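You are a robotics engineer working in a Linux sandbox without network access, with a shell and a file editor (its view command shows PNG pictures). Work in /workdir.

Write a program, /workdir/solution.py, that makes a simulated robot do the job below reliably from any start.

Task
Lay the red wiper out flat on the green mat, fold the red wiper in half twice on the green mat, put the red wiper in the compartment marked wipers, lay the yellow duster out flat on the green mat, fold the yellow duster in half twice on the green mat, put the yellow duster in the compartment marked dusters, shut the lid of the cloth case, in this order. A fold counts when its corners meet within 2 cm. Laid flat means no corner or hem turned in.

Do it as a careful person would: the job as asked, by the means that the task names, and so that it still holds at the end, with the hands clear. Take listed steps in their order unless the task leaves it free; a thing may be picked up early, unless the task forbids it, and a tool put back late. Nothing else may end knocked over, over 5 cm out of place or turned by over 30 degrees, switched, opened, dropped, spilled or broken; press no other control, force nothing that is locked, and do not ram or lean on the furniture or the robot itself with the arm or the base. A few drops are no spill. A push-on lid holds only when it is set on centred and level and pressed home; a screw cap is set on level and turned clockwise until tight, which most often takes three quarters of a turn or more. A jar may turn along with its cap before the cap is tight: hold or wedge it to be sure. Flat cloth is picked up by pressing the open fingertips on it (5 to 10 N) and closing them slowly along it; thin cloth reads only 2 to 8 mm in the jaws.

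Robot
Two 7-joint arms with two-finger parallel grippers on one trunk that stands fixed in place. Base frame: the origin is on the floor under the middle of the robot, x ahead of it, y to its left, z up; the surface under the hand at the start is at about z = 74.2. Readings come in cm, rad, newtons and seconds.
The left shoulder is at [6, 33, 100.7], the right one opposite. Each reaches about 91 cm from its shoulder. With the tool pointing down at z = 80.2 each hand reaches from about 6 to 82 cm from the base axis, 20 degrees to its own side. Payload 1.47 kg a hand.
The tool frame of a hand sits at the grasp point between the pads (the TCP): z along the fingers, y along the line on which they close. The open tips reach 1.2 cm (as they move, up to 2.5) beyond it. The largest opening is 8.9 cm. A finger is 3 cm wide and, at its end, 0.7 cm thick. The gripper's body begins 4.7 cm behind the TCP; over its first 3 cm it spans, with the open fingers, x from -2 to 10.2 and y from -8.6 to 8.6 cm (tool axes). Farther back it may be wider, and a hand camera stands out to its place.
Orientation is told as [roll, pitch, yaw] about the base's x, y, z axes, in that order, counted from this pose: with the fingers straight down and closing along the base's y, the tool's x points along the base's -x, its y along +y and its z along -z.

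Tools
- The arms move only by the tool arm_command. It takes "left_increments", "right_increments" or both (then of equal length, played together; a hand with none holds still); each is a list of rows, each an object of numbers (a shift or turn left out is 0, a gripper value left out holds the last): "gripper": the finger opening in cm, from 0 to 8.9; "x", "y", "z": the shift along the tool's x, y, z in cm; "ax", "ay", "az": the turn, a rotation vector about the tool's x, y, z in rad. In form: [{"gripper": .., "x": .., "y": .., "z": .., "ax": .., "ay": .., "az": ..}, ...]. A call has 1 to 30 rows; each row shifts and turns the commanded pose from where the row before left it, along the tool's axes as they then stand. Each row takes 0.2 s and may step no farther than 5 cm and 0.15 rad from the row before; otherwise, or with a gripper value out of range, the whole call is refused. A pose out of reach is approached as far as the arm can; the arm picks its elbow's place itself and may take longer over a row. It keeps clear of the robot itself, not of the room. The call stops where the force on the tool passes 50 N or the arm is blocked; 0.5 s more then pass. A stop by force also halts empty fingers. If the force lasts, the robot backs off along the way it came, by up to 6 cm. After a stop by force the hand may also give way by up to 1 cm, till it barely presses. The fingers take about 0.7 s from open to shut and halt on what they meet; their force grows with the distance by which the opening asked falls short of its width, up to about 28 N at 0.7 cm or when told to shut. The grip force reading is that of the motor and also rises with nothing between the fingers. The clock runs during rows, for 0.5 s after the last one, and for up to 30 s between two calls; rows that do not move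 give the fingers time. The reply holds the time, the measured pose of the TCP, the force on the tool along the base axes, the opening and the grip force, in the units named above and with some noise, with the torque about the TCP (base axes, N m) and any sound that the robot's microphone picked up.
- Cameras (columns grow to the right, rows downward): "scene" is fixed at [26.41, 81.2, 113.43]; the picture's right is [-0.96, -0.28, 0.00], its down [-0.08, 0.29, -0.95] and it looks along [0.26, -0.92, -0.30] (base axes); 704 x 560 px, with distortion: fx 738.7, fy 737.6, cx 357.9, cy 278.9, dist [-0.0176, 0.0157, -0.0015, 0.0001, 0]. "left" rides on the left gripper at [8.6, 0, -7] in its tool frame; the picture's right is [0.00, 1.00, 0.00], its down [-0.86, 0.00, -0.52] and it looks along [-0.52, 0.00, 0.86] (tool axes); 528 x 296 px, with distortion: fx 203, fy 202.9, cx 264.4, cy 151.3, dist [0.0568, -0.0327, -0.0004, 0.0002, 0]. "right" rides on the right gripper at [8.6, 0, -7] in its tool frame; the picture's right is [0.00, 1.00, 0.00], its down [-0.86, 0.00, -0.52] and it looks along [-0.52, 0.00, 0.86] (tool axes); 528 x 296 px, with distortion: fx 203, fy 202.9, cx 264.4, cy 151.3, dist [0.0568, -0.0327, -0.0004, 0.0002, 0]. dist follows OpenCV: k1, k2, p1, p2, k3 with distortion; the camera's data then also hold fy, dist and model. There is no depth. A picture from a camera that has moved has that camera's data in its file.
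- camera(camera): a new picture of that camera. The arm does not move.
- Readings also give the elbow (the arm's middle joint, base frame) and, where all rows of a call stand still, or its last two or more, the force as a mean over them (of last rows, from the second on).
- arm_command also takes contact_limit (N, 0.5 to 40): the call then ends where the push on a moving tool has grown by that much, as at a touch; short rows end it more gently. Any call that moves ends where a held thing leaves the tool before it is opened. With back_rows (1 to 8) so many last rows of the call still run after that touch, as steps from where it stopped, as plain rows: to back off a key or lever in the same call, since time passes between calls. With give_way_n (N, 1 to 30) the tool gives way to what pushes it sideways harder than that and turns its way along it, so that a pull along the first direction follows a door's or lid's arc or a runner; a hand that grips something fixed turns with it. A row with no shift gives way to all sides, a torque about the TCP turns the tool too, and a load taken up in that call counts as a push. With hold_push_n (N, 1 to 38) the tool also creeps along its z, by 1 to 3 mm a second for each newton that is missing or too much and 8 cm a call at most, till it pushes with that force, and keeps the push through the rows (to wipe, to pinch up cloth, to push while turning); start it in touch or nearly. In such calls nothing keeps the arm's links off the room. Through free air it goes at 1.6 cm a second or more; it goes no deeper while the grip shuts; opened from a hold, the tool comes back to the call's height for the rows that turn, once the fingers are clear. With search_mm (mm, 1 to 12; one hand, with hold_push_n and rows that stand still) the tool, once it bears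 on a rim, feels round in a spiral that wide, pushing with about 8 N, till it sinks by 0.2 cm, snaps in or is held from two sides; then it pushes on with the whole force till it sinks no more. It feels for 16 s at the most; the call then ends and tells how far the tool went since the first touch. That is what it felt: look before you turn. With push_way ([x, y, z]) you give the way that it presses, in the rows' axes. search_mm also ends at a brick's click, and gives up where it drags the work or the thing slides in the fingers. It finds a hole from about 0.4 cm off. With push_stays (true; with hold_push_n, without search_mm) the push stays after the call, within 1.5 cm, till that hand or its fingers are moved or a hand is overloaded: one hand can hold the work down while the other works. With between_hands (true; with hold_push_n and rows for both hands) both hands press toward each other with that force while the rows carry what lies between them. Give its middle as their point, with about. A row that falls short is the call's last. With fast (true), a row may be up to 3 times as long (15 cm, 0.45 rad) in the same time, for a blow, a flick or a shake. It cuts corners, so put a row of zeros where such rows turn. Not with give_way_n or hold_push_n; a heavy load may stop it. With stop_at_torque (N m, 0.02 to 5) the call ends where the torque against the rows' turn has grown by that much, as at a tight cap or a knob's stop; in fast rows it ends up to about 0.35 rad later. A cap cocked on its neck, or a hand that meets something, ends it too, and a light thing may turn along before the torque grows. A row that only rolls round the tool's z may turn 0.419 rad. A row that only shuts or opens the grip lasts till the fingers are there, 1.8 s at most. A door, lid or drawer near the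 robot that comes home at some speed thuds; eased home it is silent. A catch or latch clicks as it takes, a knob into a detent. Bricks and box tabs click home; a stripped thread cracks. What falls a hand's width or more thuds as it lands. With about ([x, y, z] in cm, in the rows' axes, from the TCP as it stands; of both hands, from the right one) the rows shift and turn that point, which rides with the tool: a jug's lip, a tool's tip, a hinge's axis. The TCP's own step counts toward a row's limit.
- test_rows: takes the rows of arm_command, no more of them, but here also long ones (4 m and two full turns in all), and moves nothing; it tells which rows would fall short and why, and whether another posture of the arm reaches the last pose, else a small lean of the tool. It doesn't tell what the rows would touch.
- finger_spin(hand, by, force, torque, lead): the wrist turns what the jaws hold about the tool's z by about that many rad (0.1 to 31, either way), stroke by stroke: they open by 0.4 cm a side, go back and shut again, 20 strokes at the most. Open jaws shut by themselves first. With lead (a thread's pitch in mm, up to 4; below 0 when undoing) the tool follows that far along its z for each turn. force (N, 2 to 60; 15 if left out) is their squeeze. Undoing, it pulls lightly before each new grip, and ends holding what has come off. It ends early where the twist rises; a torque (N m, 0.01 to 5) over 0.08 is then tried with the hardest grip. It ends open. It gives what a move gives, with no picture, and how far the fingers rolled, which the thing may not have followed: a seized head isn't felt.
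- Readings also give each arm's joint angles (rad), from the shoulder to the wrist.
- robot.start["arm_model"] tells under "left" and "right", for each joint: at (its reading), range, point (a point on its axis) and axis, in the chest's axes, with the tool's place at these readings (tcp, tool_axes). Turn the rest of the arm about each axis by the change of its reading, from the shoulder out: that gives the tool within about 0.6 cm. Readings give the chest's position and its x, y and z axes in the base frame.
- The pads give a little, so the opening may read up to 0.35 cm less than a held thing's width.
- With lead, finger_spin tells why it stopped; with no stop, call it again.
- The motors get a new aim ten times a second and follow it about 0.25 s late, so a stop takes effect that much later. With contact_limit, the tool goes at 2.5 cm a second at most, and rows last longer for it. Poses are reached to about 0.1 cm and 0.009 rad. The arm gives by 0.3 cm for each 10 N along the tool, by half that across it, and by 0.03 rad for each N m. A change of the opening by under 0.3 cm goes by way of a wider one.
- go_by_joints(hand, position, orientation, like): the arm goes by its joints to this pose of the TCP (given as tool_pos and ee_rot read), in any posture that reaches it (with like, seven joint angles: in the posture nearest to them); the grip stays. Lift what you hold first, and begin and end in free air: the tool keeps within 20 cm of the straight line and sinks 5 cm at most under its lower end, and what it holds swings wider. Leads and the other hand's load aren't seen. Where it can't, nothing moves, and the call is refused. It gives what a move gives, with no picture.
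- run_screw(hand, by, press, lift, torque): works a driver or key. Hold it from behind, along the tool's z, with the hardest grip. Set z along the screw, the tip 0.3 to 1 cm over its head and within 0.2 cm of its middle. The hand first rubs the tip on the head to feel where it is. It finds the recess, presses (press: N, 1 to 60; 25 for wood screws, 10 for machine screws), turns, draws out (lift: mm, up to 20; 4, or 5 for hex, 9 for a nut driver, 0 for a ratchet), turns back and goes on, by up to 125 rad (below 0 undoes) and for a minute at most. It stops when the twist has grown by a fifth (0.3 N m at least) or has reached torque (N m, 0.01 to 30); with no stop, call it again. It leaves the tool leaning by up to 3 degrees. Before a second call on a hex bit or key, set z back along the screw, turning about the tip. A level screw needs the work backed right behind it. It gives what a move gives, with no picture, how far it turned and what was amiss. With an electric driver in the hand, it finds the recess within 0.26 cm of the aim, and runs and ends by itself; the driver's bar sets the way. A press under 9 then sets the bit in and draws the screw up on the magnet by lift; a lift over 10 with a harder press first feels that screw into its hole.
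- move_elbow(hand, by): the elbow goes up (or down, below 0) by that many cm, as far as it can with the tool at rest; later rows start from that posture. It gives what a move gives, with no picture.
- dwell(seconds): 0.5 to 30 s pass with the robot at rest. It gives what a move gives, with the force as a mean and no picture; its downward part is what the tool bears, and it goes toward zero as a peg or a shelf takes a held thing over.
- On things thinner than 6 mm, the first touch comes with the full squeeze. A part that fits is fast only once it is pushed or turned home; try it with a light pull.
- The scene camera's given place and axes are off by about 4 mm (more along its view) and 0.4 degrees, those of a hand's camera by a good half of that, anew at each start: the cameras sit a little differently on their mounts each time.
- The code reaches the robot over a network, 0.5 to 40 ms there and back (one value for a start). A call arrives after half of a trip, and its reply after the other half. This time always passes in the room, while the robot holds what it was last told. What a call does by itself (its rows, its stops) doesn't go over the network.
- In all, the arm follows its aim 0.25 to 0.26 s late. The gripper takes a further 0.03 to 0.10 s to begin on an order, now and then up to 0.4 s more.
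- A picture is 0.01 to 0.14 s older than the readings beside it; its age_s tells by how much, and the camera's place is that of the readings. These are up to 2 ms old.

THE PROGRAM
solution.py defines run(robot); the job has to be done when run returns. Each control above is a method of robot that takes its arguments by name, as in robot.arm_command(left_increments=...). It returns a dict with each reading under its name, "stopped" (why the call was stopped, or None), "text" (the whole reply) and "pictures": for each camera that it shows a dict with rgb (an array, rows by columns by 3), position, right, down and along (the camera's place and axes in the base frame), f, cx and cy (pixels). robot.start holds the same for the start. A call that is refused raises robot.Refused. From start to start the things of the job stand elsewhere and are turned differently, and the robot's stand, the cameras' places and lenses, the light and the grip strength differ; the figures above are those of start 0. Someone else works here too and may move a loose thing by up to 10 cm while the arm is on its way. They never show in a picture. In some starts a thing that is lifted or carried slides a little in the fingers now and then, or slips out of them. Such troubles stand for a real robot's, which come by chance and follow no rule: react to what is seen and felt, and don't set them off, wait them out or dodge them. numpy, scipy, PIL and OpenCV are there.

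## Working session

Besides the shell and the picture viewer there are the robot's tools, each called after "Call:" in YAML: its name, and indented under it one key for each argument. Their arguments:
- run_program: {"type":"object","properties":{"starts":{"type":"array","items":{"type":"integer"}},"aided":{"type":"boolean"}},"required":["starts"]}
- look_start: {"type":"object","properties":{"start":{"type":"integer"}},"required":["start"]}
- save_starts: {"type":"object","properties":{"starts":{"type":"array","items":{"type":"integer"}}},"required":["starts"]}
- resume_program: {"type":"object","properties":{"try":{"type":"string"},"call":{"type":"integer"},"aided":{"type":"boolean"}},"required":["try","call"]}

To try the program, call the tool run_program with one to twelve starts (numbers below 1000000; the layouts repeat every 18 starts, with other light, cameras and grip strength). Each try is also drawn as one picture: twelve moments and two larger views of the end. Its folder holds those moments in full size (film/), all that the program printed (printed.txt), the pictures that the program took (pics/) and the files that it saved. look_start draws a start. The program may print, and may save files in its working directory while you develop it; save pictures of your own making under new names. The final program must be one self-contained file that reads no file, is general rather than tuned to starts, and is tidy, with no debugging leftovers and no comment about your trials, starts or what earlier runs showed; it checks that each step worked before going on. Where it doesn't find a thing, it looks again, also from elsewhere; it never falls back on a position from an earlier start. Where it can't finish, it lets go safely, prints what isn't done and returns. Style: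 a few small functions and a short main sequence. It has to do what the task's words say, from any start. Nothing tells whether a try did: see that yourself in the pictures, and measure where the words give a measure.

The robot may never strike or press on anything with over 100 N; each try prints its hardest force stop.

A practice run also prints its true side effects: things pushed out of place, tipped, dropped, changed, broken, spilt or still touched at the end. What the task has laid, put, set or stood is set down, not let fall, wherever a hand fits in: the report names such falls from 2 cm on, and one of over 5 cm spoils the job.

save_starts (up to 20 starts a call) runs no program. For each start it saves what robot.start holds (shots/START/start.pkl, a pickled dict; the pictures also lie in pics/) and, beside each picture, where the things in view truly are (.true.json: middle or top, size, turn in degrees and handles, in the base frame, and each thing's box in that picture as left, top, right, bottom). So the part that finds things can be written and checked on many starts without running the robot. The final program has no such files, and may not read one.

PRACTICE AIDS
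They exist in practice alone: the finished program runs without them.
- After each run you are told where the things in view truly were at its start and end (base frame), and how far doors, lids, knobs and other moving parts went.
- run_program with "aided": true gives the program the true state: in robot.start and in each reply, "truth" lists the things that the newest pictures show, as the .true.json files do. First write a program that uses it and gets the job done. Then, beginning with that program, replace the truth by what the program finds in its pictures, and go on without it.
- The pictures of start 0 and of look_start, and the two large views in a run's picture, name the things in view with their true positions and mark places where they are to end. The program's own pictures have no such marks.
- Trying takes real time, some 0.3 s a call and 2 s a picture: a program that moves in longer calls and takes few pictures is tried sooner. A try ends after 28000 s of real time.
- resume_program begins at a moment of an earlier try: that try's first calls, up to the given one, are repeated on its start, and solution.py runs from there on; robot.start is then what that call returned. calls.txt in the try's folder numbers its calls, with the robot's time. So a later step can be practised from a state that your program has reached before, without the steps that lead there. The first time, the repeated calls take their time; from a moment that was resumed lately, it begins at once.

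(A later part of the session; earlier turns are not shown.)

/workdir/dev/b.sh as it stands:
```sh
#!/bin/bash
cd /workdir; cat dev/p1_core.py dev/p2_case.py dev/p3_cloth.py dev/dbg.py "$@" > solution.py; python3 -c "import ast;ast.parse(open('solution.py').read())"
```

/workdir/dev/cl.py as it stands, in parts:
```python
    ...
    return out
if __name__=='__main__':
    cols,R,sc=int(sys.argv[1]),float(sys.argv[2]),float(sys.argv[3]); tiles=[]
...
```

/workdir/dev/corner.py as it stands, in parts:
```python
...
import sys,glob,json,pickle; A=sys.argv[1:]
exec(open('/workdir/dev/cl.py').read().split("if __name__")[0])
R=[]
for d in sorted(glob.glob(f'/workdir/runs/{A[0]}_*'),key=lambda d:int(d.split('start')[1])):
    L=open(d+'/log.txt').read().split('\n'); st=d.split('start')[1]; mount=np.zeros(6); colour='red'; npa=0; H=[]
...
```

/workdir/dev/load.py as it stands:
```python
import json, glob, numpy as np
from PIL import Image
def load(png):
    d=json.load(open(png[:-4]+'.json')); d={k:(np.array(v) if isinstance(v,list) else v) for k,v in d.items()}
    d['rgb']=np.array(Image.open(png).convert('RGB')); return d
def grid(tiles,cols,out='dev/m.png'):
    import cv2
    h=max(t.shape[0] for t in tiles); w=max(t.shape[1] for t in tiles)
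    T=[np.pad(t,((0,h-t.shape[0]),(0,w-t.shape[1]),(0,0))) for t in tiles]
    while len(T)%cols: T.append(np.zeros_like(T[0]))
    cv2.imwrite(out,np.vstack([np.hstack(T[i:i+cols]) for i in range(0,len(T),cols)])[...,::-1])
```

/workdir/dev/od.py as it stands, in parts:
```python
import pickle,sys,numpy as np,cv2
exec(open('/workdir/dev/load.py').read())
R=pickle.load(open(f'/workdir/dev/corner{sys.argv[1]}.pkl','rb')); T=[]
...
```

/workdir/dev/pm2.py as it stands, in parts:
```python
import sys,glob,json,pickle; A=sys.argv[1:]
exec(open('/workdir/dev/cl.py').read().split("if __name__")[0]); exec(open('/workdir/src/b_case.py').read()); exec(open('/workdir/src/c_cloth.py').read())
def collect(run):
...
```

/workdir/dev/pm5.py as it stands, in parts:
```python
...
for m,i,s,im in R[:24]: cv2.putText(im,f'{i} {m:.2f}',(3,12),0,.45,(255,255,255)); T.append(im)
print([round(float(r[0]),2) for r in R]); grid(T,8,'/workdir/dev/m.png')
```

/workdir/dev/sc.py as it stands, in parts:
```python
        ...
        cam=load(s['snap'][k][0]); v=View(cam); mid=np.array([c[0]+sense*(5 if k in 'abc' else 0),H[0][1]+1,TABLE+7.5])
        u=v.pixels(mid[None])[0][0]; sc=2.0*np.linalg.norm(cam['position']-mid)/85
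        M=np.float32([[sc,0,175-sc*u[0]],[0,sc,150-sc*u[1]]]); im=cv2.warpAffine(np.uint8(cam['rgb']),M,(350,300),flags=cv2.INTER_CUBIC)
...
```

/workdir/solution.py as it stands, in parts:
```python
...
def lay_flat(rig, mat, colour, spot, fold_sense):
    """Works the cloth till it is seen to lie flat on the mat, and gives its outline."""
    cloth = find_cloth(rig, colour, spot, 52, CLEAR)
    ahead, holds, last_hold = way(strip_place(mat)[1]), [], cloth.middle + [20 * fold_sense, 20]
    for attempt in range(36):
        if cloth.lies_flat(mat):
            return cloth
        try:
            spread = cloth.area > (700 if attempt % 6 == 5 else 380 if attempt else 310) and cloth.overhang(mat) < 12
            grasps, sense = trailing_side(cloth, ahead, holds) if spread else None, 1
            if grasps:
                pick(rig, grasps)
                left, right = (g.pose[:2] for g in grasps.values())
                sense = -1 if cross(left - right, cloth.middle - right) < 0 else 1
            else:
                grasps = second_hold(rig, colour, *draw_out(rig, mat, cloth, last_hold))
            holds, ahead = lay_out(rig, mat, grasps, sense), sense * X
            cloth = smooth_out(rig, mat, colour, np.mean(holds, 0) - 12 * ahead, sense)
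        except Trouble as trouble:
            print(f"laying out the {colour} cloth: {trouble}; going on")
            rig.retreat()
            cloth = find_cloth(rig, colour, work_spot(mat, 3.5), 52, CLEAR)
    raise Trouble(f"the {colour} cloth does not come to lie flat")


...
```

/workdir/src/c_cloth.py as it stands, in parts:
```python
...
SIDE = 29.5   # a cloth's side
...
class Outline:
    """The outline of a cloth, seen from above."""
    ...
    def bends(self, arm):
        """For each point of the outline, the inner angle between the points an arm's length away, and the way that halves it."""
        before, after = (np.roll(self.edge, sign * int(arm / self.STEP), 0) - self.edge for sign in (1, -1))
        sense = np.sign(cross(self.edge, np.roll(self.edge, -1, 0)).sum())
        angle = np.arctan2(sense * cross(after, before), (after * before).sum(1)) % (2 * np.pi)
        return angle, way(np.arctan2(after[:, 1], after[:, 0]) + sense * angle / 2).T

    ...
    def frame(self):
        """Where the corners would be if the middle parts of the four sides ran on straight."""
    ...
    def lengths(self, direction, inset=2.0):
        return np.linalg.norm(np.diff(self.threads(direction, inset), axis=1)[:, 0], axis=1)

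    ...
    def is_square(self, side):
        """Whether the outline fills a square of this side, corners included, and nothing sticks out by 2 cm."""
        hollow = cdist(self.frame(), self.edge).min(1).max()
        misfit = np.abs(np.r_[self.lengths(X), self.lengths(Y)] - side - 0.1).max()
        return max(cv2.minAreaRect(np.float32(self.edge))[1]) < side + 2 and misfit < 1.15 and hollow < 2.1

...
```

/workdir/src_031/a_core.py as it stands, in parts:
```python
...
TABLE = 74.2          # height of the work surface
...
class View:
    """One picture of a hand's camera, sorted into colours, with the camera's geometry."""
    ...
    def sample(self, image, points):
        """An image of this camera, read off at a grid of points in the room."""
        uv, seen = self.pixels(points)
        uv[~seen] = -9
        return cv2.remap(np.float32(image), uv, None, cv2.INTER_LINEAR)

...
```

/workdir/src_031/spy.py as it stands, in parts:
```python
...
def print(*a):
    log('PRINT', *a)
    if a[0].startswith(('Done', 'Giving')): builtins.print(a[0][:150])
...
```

```bash
cd /workdir; cp solution.py solution_033.py; rm -rf src_033; cp -r src src_033; for s in 2024 2028; do echo "== $s"; sed -E 's/; the commanded pose.*measured one//; s/laying out the //; s/a move was stopped .stopped in//' runs/033_start$s/printed.txt | cut -c1-110 | uniq -c | head -48 | tail -n +$([ $s = 2024 ] && echo 10 || echo 1) | head -26; done; ls runs/033_start2028/film; ls runs/033_start2028/pics/*.png | wc -l
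```

```text
== 2024
      1 the red cloth: the strip's lower hem cannot be bared; laying it out anew
      1 the red cloth: the packet's corners do not meet; laying it out anew
      2 red cloth: the cloth offers no second hold; going on
      1 red cloth:  row 3 (left hand): the held thing left the tool); going on
      2 yellow cloth: the cloth offers no second hold; going on
      1 the yellow cloth: a hand has no cloth; laying it out anew
      1 the yellow cloth:  row 3 (right hand): the held thing left the tool); laying it out anew
      1 the yellow cloth:  row 12 (left hand): the held thing left the tool); laying it out anew
      1 the yellow cloth: the packet's corners do not meet; laying it out anew
      1 yellow cloth:  row 7 (right hand): the held thing left the tool); going on
      1 yellow cloth:  row 5 (right hand): the held thing left the tool); going on
      1 yellow cloth:  row 4 (left hand): the held thing left the tool); going on
      1 yellow cloth:  row 3 (left hand): the held thing left the tool); going on
      2 yellow cloth:  row 4 (left hand): the held thing left the tool); going on
      1 yellow cloth:  row 5 (left hand): the held thing left the tool); going on
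      1 yellow cloth:  row 4 (left hand): the force on the tool passed its limit at 50 N (the readings are from after 
      1 yellow cloth:  row 4 (left hand): the held thing left the tool); going on
      1 yellow cloth:  row 6 (left hand): the held thing left the tool); going on
      1 yellow cloth:  row 8 (left hand): the held thing left the tool); going on
      1 yellow cloth:  row 10 (left hand): the held thing left the tool); going on
      1 yellow cloth:  row 28 (left hand): the held thing left the tool); going on
      1 yellow cloth:  row 6 (left hand): the held thing left the tool); going on
      1 yellow cloth:  row 7 (left hand): the held thing left the tool); going on
      1 yellow cloth:  row 16 (left hand): the held thing left the tool); going on
      1 yellow cloth:  row 11 (left hand): the arm was blocked); going on
      2 yellow cloth:  row 9 (left hand): the held thing left the tool); going on
== 2028
      1 move_case:  row 17 (right hand): the force on the tool passed its limit at 50 N (the readings are from after t
      2 red cloth: the cloth offers no second hold; going on
      1 red cloth: a hand has no cloth; going on
      1 red cloth: the cloth offers no second hold; going on
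      1 red cloth:  row 4 (right hand): the held thing left the tool); going on
      1 red cloth:  row 6 (left hand): the held thing left the tool); going on
      4 red cloth:  row 7 (left hand): the held thing left the tool); going on
      1 red cloth:  row 16 (left hand): the held thing left the tool); going on
      1 red cloth:  row 3 (left hand): the held thing left the tool); going on
      1 red cloth:  row 9 (left hand): the held thing left the tool); going on
      1 red cloth:  row 13 (left hand): the held thing left the tool); going on
      1 red cloth:  row 8 (left hand): the held thing left the tool); going on
      1 red cloth:  row 13 (left hand): the held thing left the tool); going on
      1 red cloth:  row 12 (left hand): the arm was blocked); going on
      1 red cloth:  row 11 (left hand): the held thing left the tool); going on
      1 red cloth:  row 6 (right hand): the held thing left the tool); going on
     14 red cloth: the left arm fell short; going on
      1 Giving up, as the red cloth does not come to lie flat. Not done: fold and stow the red wiper; fold and stow th
00_0s.png
01_47s.png
02_89s.png
03_151s.png
04_242s.png
05_344s.png
06_536s.png
07_697s.png
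08_861s.png
09_1064s.png
10_1249s.png
11_1493s.png
61
```

View /workdir/runs/033_start2028/film.png

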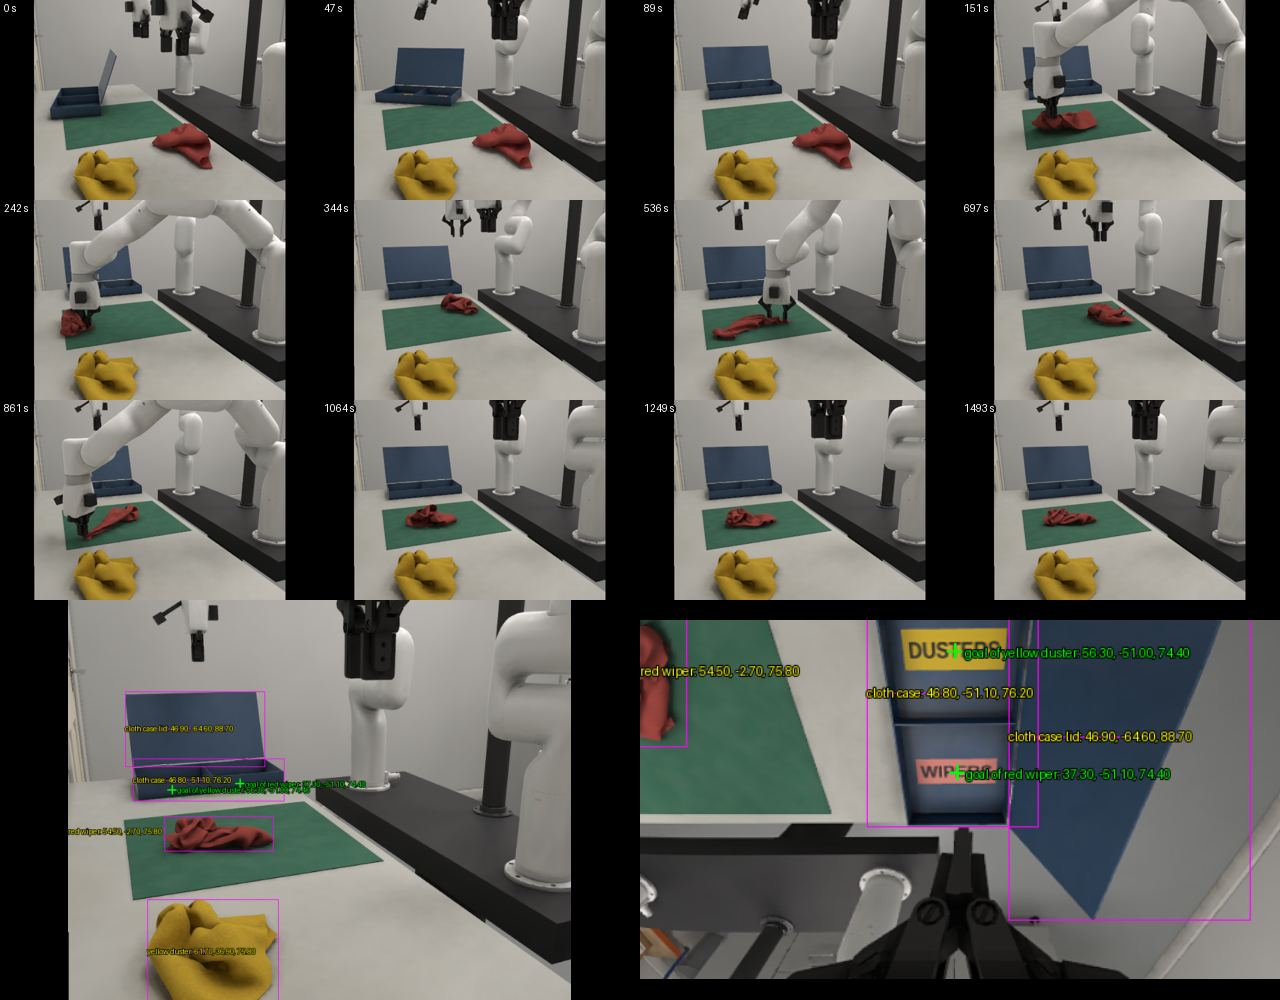

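```bash
cd /workdir; cat > dev/sheet.py <<'E'
import sys,glob,json,cv2,numpy as np
exec(open('/workdir/dev/load.py').read())
d=sys.argv[1]; F=sorted(glob.glob(f'/workdir/runs/{d}/pics/*.png'),key=lambda f:int(f.split('/')[-1].split('_')[0])); T=[]
F=F[int(sys.argv[2]):int(sys.argv[3]) or None:int(sys.argv[4]) if len(sys.argv)>4 else 1]
for f in F:
    c=load(f); im=cv2.resize(np.uint8(c['rgb']),(316,177)); cv2.putText(im,f.split('/')[-1][:-4]+' '+str(np.int32(c['position']).tolist()),(3,12),0,.42,(255,0,255)); T.append(im)
grid(T,6,'/workdir/dev/m.png')
E
python3 dev/sheet.py 033_start2028 15 51; tail -22 runs/033_start2028/calls.txt | tr '\n' ';'; cp dev/m.png dev/m1.png; python3 - <<'E'
import cv2,glob,numpy as np
A=[cv2.resize(cv2.imread(f),(352,280)) for s in (2024,2021) for f in sorted(glob.glob(f'/workdir/runs/033_start{s}/film/*.png'))[-4:]]
cv2.imwrite('/workdir/dev/m2.png',np.vstack([np.hstack(A[:4]),np.hstack(A[4:])]))
E
ls runs/033_start2024/film runs/033_start2021/film | tr '\n' ' '
```

```text
592 1415.0 s camera;593 1418.8 s arm_command;594 1420.0 s arm_command;595 1421.1 s arm_command;596 1424.7 s arm_command;597 1425.5 s arm_command;598 1426.6 s arm_command;599 1428.3 s arm_command;600 1436.3 s arm_command;601 1441.9 s arm_command;602 1444.4 s arm_command;603 1445.9 s arm_command;604 1449.4 s arm_command;605 1453.8 s arm_command;606 1457.0 s go_by_joints;607 1460.3 s arm_command;608 1465.9 s arm_command;609 1466.2 s camera;610 1482.1 s arm_command;611 1487.6 s arm_command;612 1489.8 s arm_command;613 1492.9 s arm_command;runs/033_start2021/film: 00_0s.png 01_88s.png 02_147s.png 03_302s.png 04_593s.png 05_820s.png 06_1125s.png 07_1388s.png 08_1908s.png 09_2608s.png 10_2894s.png 11_3382s.png  runs/033_start2024/film: 00_0s.png 01_111s.png 02_230s.png 03_572s.png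 04_973s.png 05_1490s.png 06_2038s.png 07_2782s.png 08_3433s.png 09_4217s.png 10_4920s.png 11_5986s.png 
```

View /workdir/dev/m1.png

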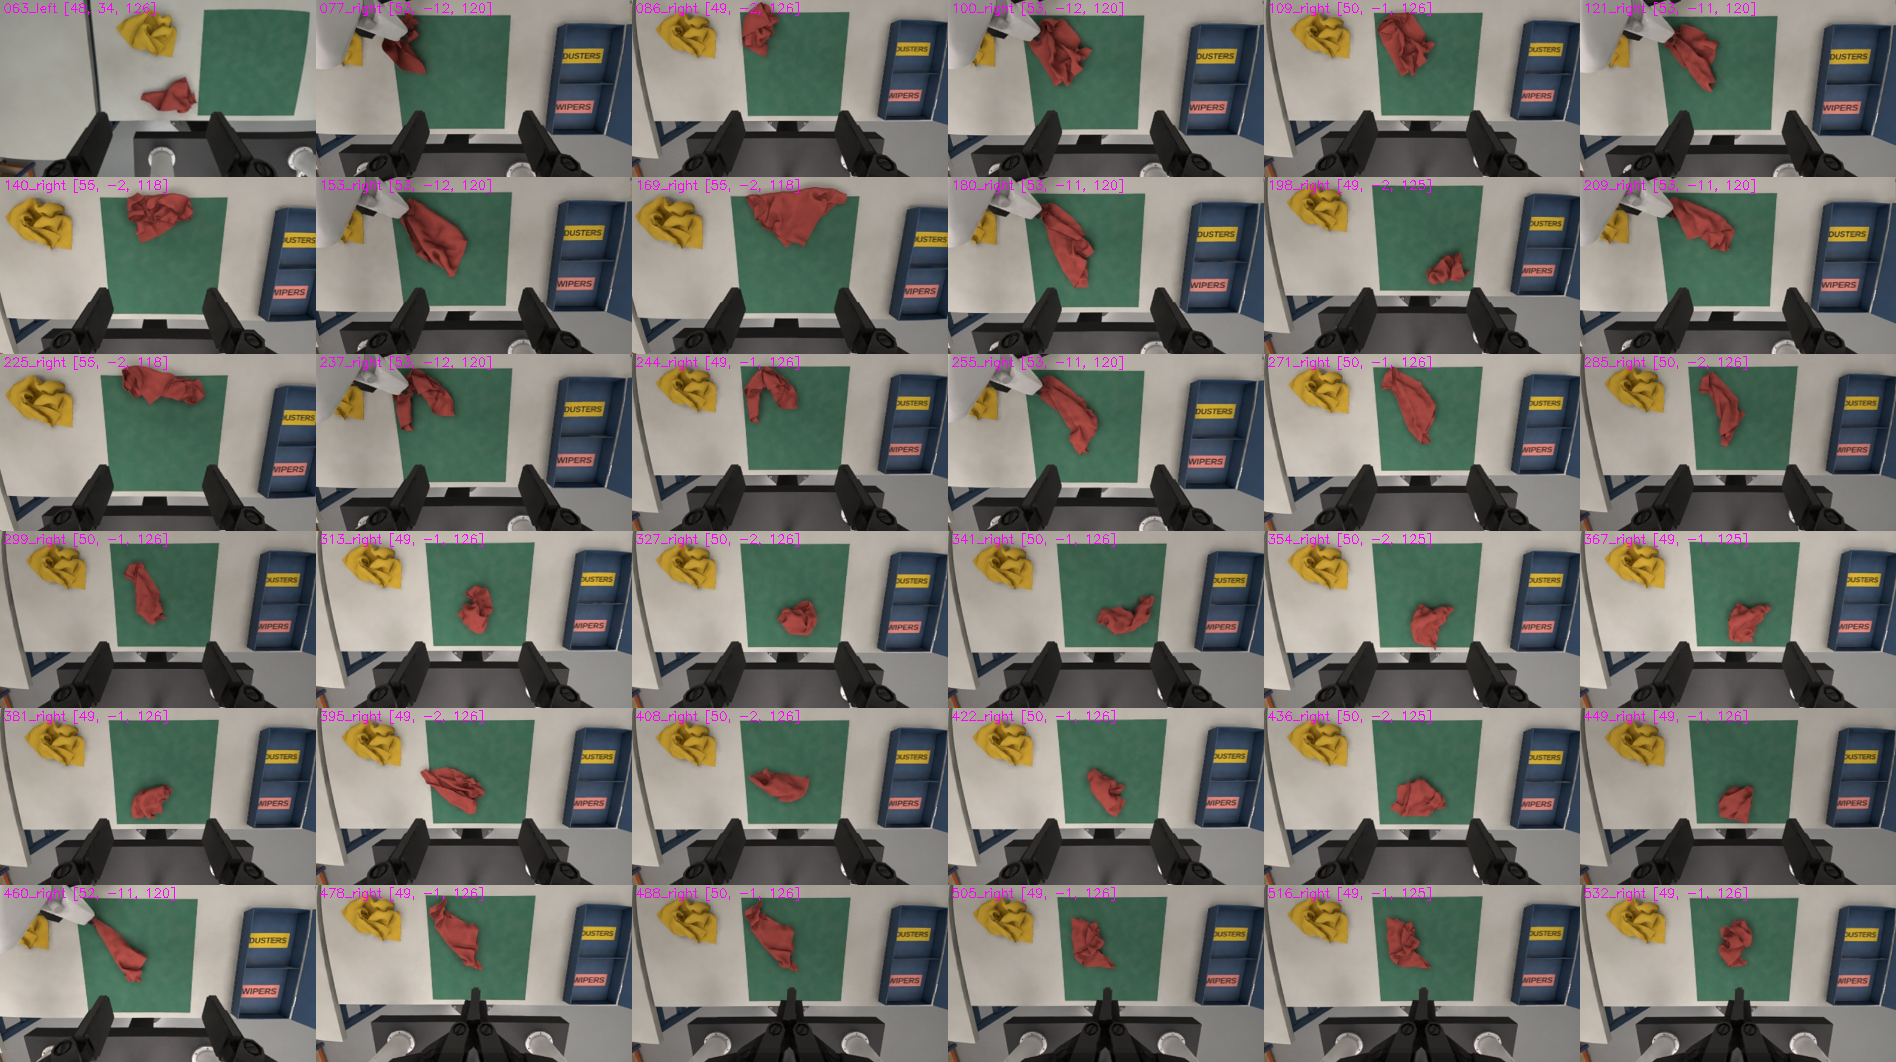

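View /workdir/dev/m2.png

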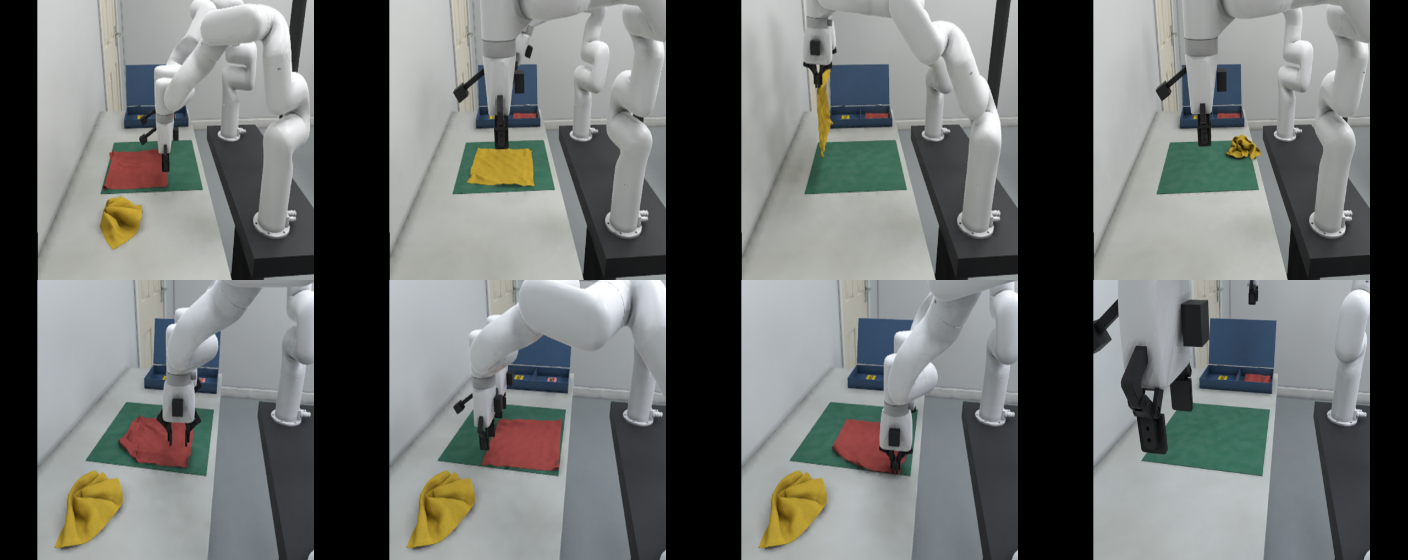

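```bash
cd /workdir; cat > dev/fin.py <<'E'
# packets in a final-build run, found from the pictures alone
import sys,glob,json,pickle; A=sys.argv[1:]
exec(open('/workdir/dev/cl.py').read().split("if __name__")[0]); exec(open('/workdir/src/b_case.py').read()); exec(open('/workdir/src/c_cloth.py').read())
from multiprocessing import Pool
def show(v,c,z,R,sc):
    s=np.arange(R,-R,-1/sc); P=np.dstack([c[0]+s[:,None]+0*s[None],c[1]+s[None]+0*s[:,None],np.full((len(s),len(s)),z)])
    im=np.dstack([v.sample(v.camera['rgb'][...,i],P) for i in range(3)]); g=im.mean(-1,keepdims=True); return np.uint8(np.clip(im+1.6*(g-cv2.GaussianBlur(g,(0,0),sc*.4)[...,None]),0,255)).copy()
def one(d):
    out=[]; st=d.split('start')[1]
    for f in sorted(glob.glob(d+'/pics/*_right.png'),key=lambda f:int(f.split('/')[-1].split('_')[0])):
        j=json.load(open(f[:-3]+'json')); h=j['position'][2]-TABLE
        if not(24<h<28 or 32<h<36) or j['along'][2]>-.97: continue
        v=View(load(f)); aimed=np.array(j['position'][:2])
        os_=[(c,Outline(v,c,TABLE+(.6 if h<30 else .9))) for c in('red','yellow')]; c,o=min(os_,key=lambda o:np.linalg.norm(o[1].middle-aimed) if o[1].found else 99)
        if not o.found or o.area>345: continue
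        case=v.colour['blue'][100:200,170:360].mean()>.08; z=TABLE+(1.0 if case else .6); o=Outline(v,c,z); sense=1 if c=='red' else -1
        ang=o.bends(.5)[0]; P=o.edge[(ang==minimum_filter1d(ang,5,mode='wrap'))&(ang<2.5)]-o.middle
        G=[P[(P*[-sense,s]>[2,4.3]).all(1)] for s in(1,-1)]; sp=[cdist(g,g).max(initial=0) for g in G]
        out.append(dict(id=f"{st}#{f.split('/')[-1].split('_')[0]}",f=f,c=c,where='case' if case else 'mat' if h<30 else 'mat2',L=np.r_[o.lengths(X),o.lengths(Y)],box=max(cv2.minAreaRect(np.float32(o.edge))[1]),hol=cdist(o.frame(),o.edge).min(1).max(),sp=sp,ok=o.is_square(SIDE/2) and max(sp)<=2,im=show(v,o.middle,z,10,11),big=show(v,o.middle,z,9.5,16),mid=o.middle))
    return out
if __name__=='__main__':
    with Pool(6) as p: R=sum(p.map(one,sorted(glob.glob(f'/workdir/runs/{A[0]}_*'))),[])
    pickle.dump(R,open(f'/workdir/dev/fin{A[0]}.pkl','wb'))
    for c in('red','yellow'):
        for w in('mat','mat2','case'):
            S=[r for r in R if r['c']==c and r['where']==w]; print(c,w,sum(r['ok'] for r in S),len(S),np.median([r['L'] for r in S],0).round(2))
    T=[]
    for r in sorted([r for r in R if not r['ok']],key=lambda r:(r['where'],r['c'])):
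        im=r['im'].copy(); cv2.putText(im,f"{r['id']} {r['where']} {r['sp'][0]:.1f} {r['sp'][1]:.1f}",(25,100),0,.42,(0,0,255)); cv2.putText(im,' '.join('%.1f'%x for x in r['L']),(35,118),0,.42,(0,0,255)); cv2.putText(im,'b%.1f h%.1f'%(r['box'],r['hol']),(55,136),0,.42,(0,0,255)); T.append(im)
    grid(T,9,'/workdir/dev/m.png')
E
python3 dev/sheet.py 033_start2021 -18 -6; cp dev/m.png dev/m1.png; time python3 dev/fin.py 033; tail -45 runs/033_start2021/calls.txt | head -30 | sed 's/arm_command/a/' | tr '\n' ';'
```

```text
red mat 24 31 [15.04 15.27 15.01 14.8 ]
red mat2 0 0 nan
red case 37 46 [14.75 15.17 14.94 14.7 ]
yellow mat 15 30 [15.47 15.43 14.99 15.12]
yellow mat2 0 0 nan
yellow case 23 29 [15.18 15.24 14.85 14.89]
1483 3289.1 s a;1484 3290.0 s a;1485 3290.3 s camera;1486 3294.7 s a;1487 3295.8 s a;1488 3297.0 s a;1489 3300.6 s a;1490 3301.3 s a;1491 3302.4 s a;1492 3308.9 s a;1493 3312.4 s a;1494 3313.6 s a;1495 3313.9 s camera;1496 3317.1 s a;1497 3318.2 s a;1498 3319.4 s a;1499 3322.9 s a;1500 3323.7 s a;1501 3324.8 s a;1502 3328.3 s a;1503 3330.3 s a;1504 3343.9 s a;1505 3344.8 s a;1506 3347.7 s a;1507 3350.6 s a;1508 3354.0 s a;1509 3357.9 s a;1510 3359.0 s a;1511 3359.4 s camera;1512 3361.2 s a;
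numpy/_core/fromnumeric.py:3860: RuntimeWarning: Mean of empty slice.
  return _methods._mean(a, axis=axis, dtype=dtype,
numpy/_core/_methods.py:144: RuntimeWarning: invalid value encountered in scalar divide
  ret = ret.dtype.type(ret / rcount)

real	0m5.314s
user	0m8.644s
sys	0m0.574s
```

View /workdir/dev/m.png

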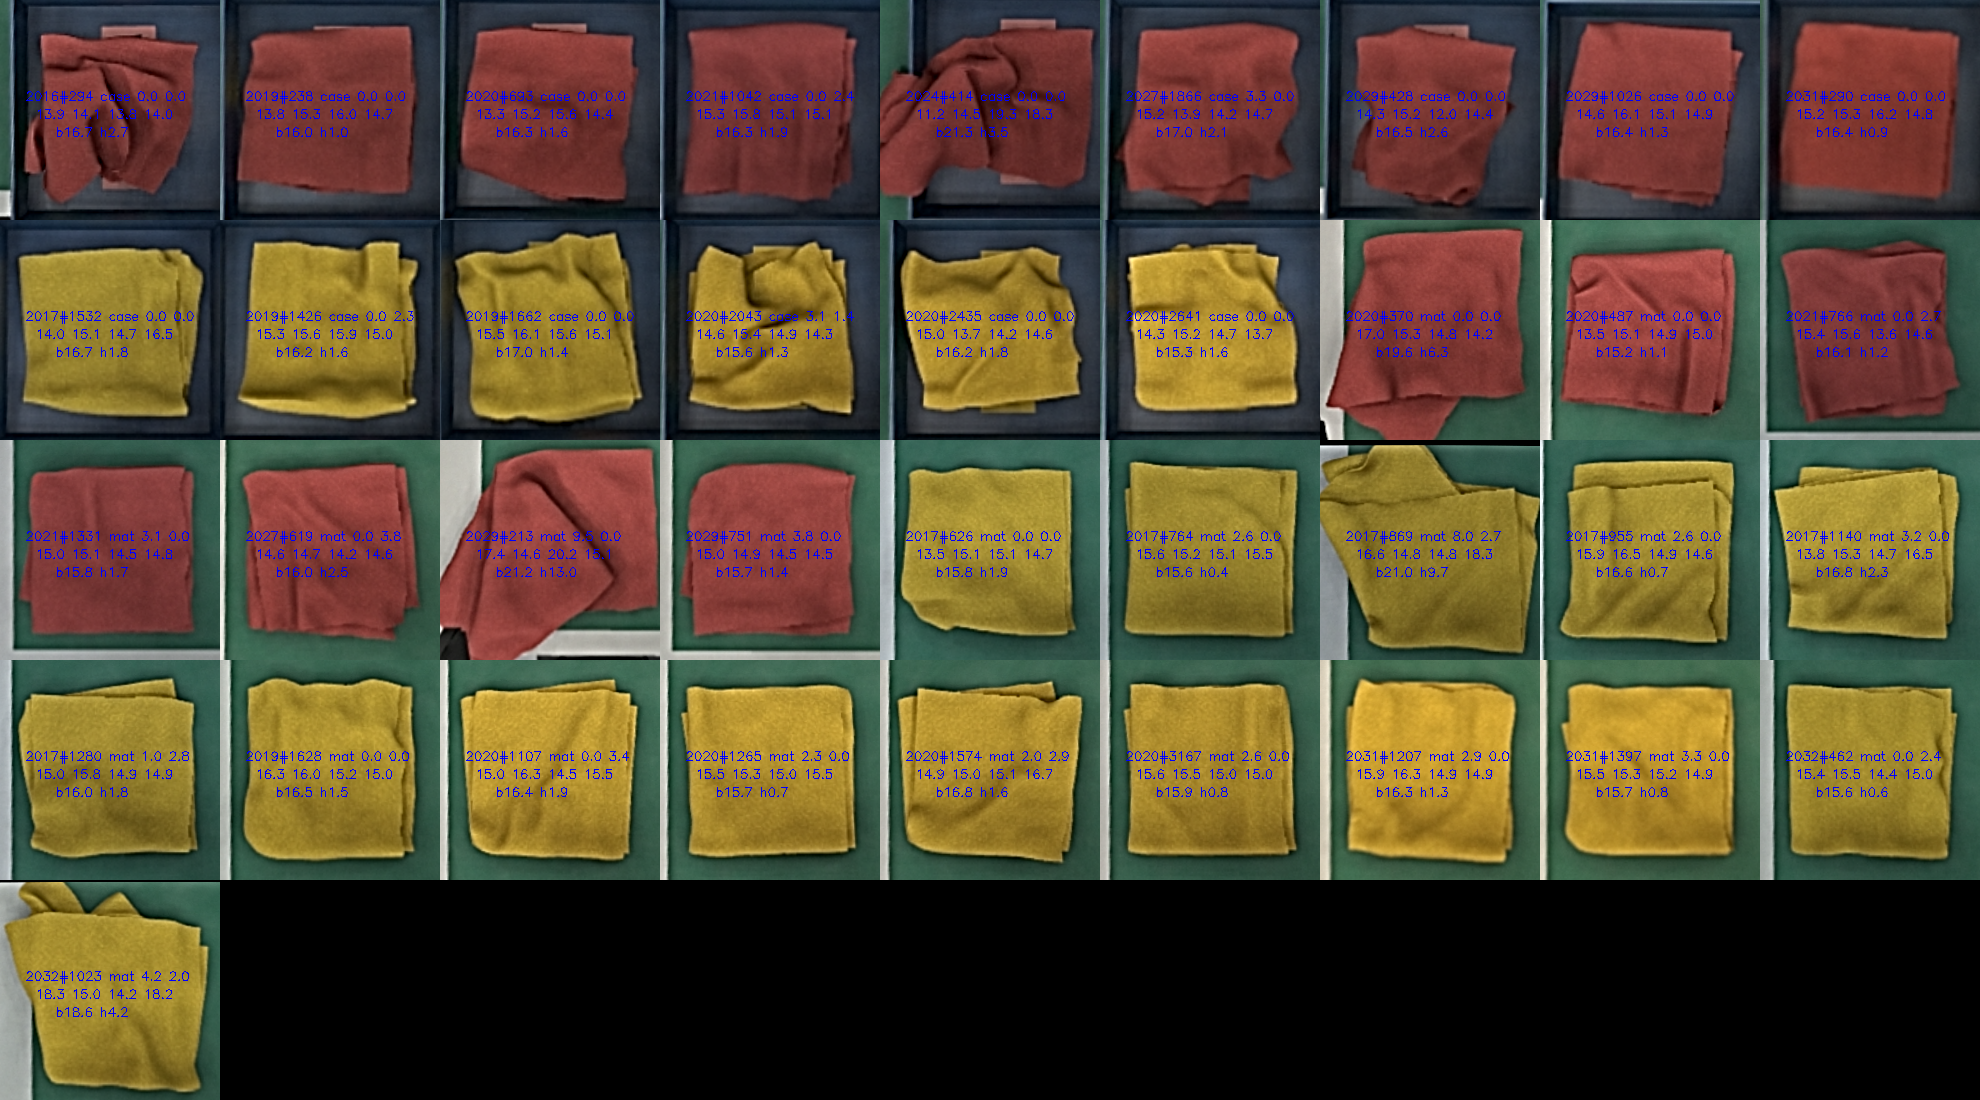

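View /workdir/dev/m1.png

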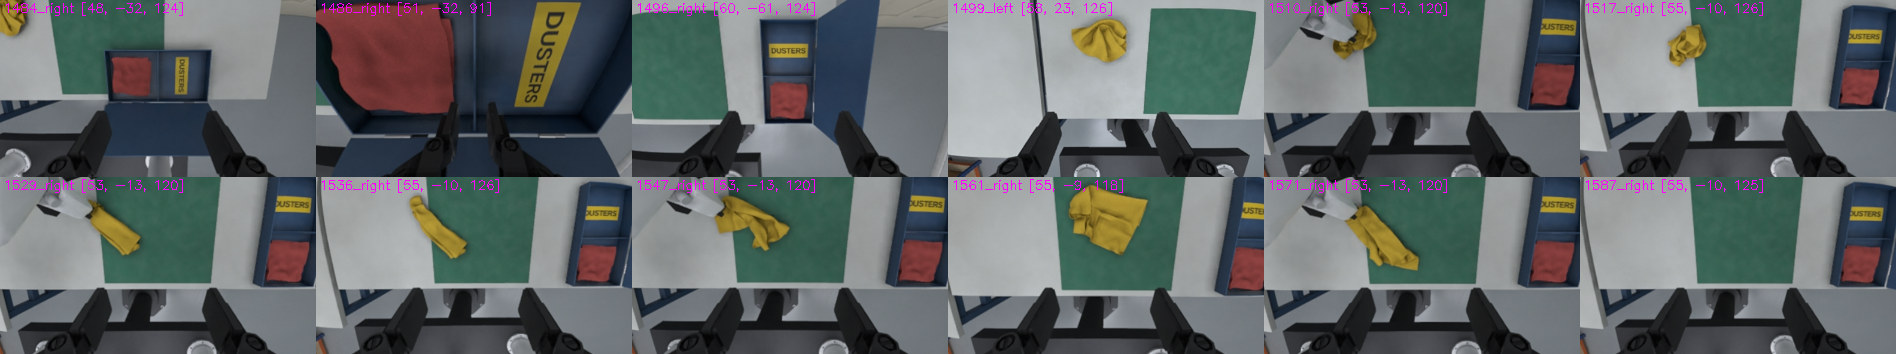

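```bash
cd /workdir; ls; wc -l src/*.py solution.py; cat src/b.sh; cat dev/x9.py
```

```text
__pycache__
dev
log.txt
old
pics
runs
shots
solution.py
solution_033.py
src
src_024
src_025
src_027
src_029
src_030
src_031
src_033
start0
   347 src/a_core.py
   236 src/b_case.py
   622 src/c_cloth.py
    90 src/spy.py
  1205 solution.py
  2500 total
#!/bin/bash
# b.sh final | b.sh [extra files]
cd /workdir
if [ "$1" = final ]; then cat src/a_core.py src/b_case.py src/c_cloth.py > solution.py; else cat src/a_core.py src/b_case.py src/c_cloth.py src/spy.py "$@" > solution.py; fi
python3 -c "import ast;ast.parse(open('solution.py').read())"

class Late(Exception): pass
_lay_out = lay_out
def lay_out(rig, *a):
    if time.time() - rig.robot.t0 > 8400: raise Late()
    return _lay_out(rig, *a)
```

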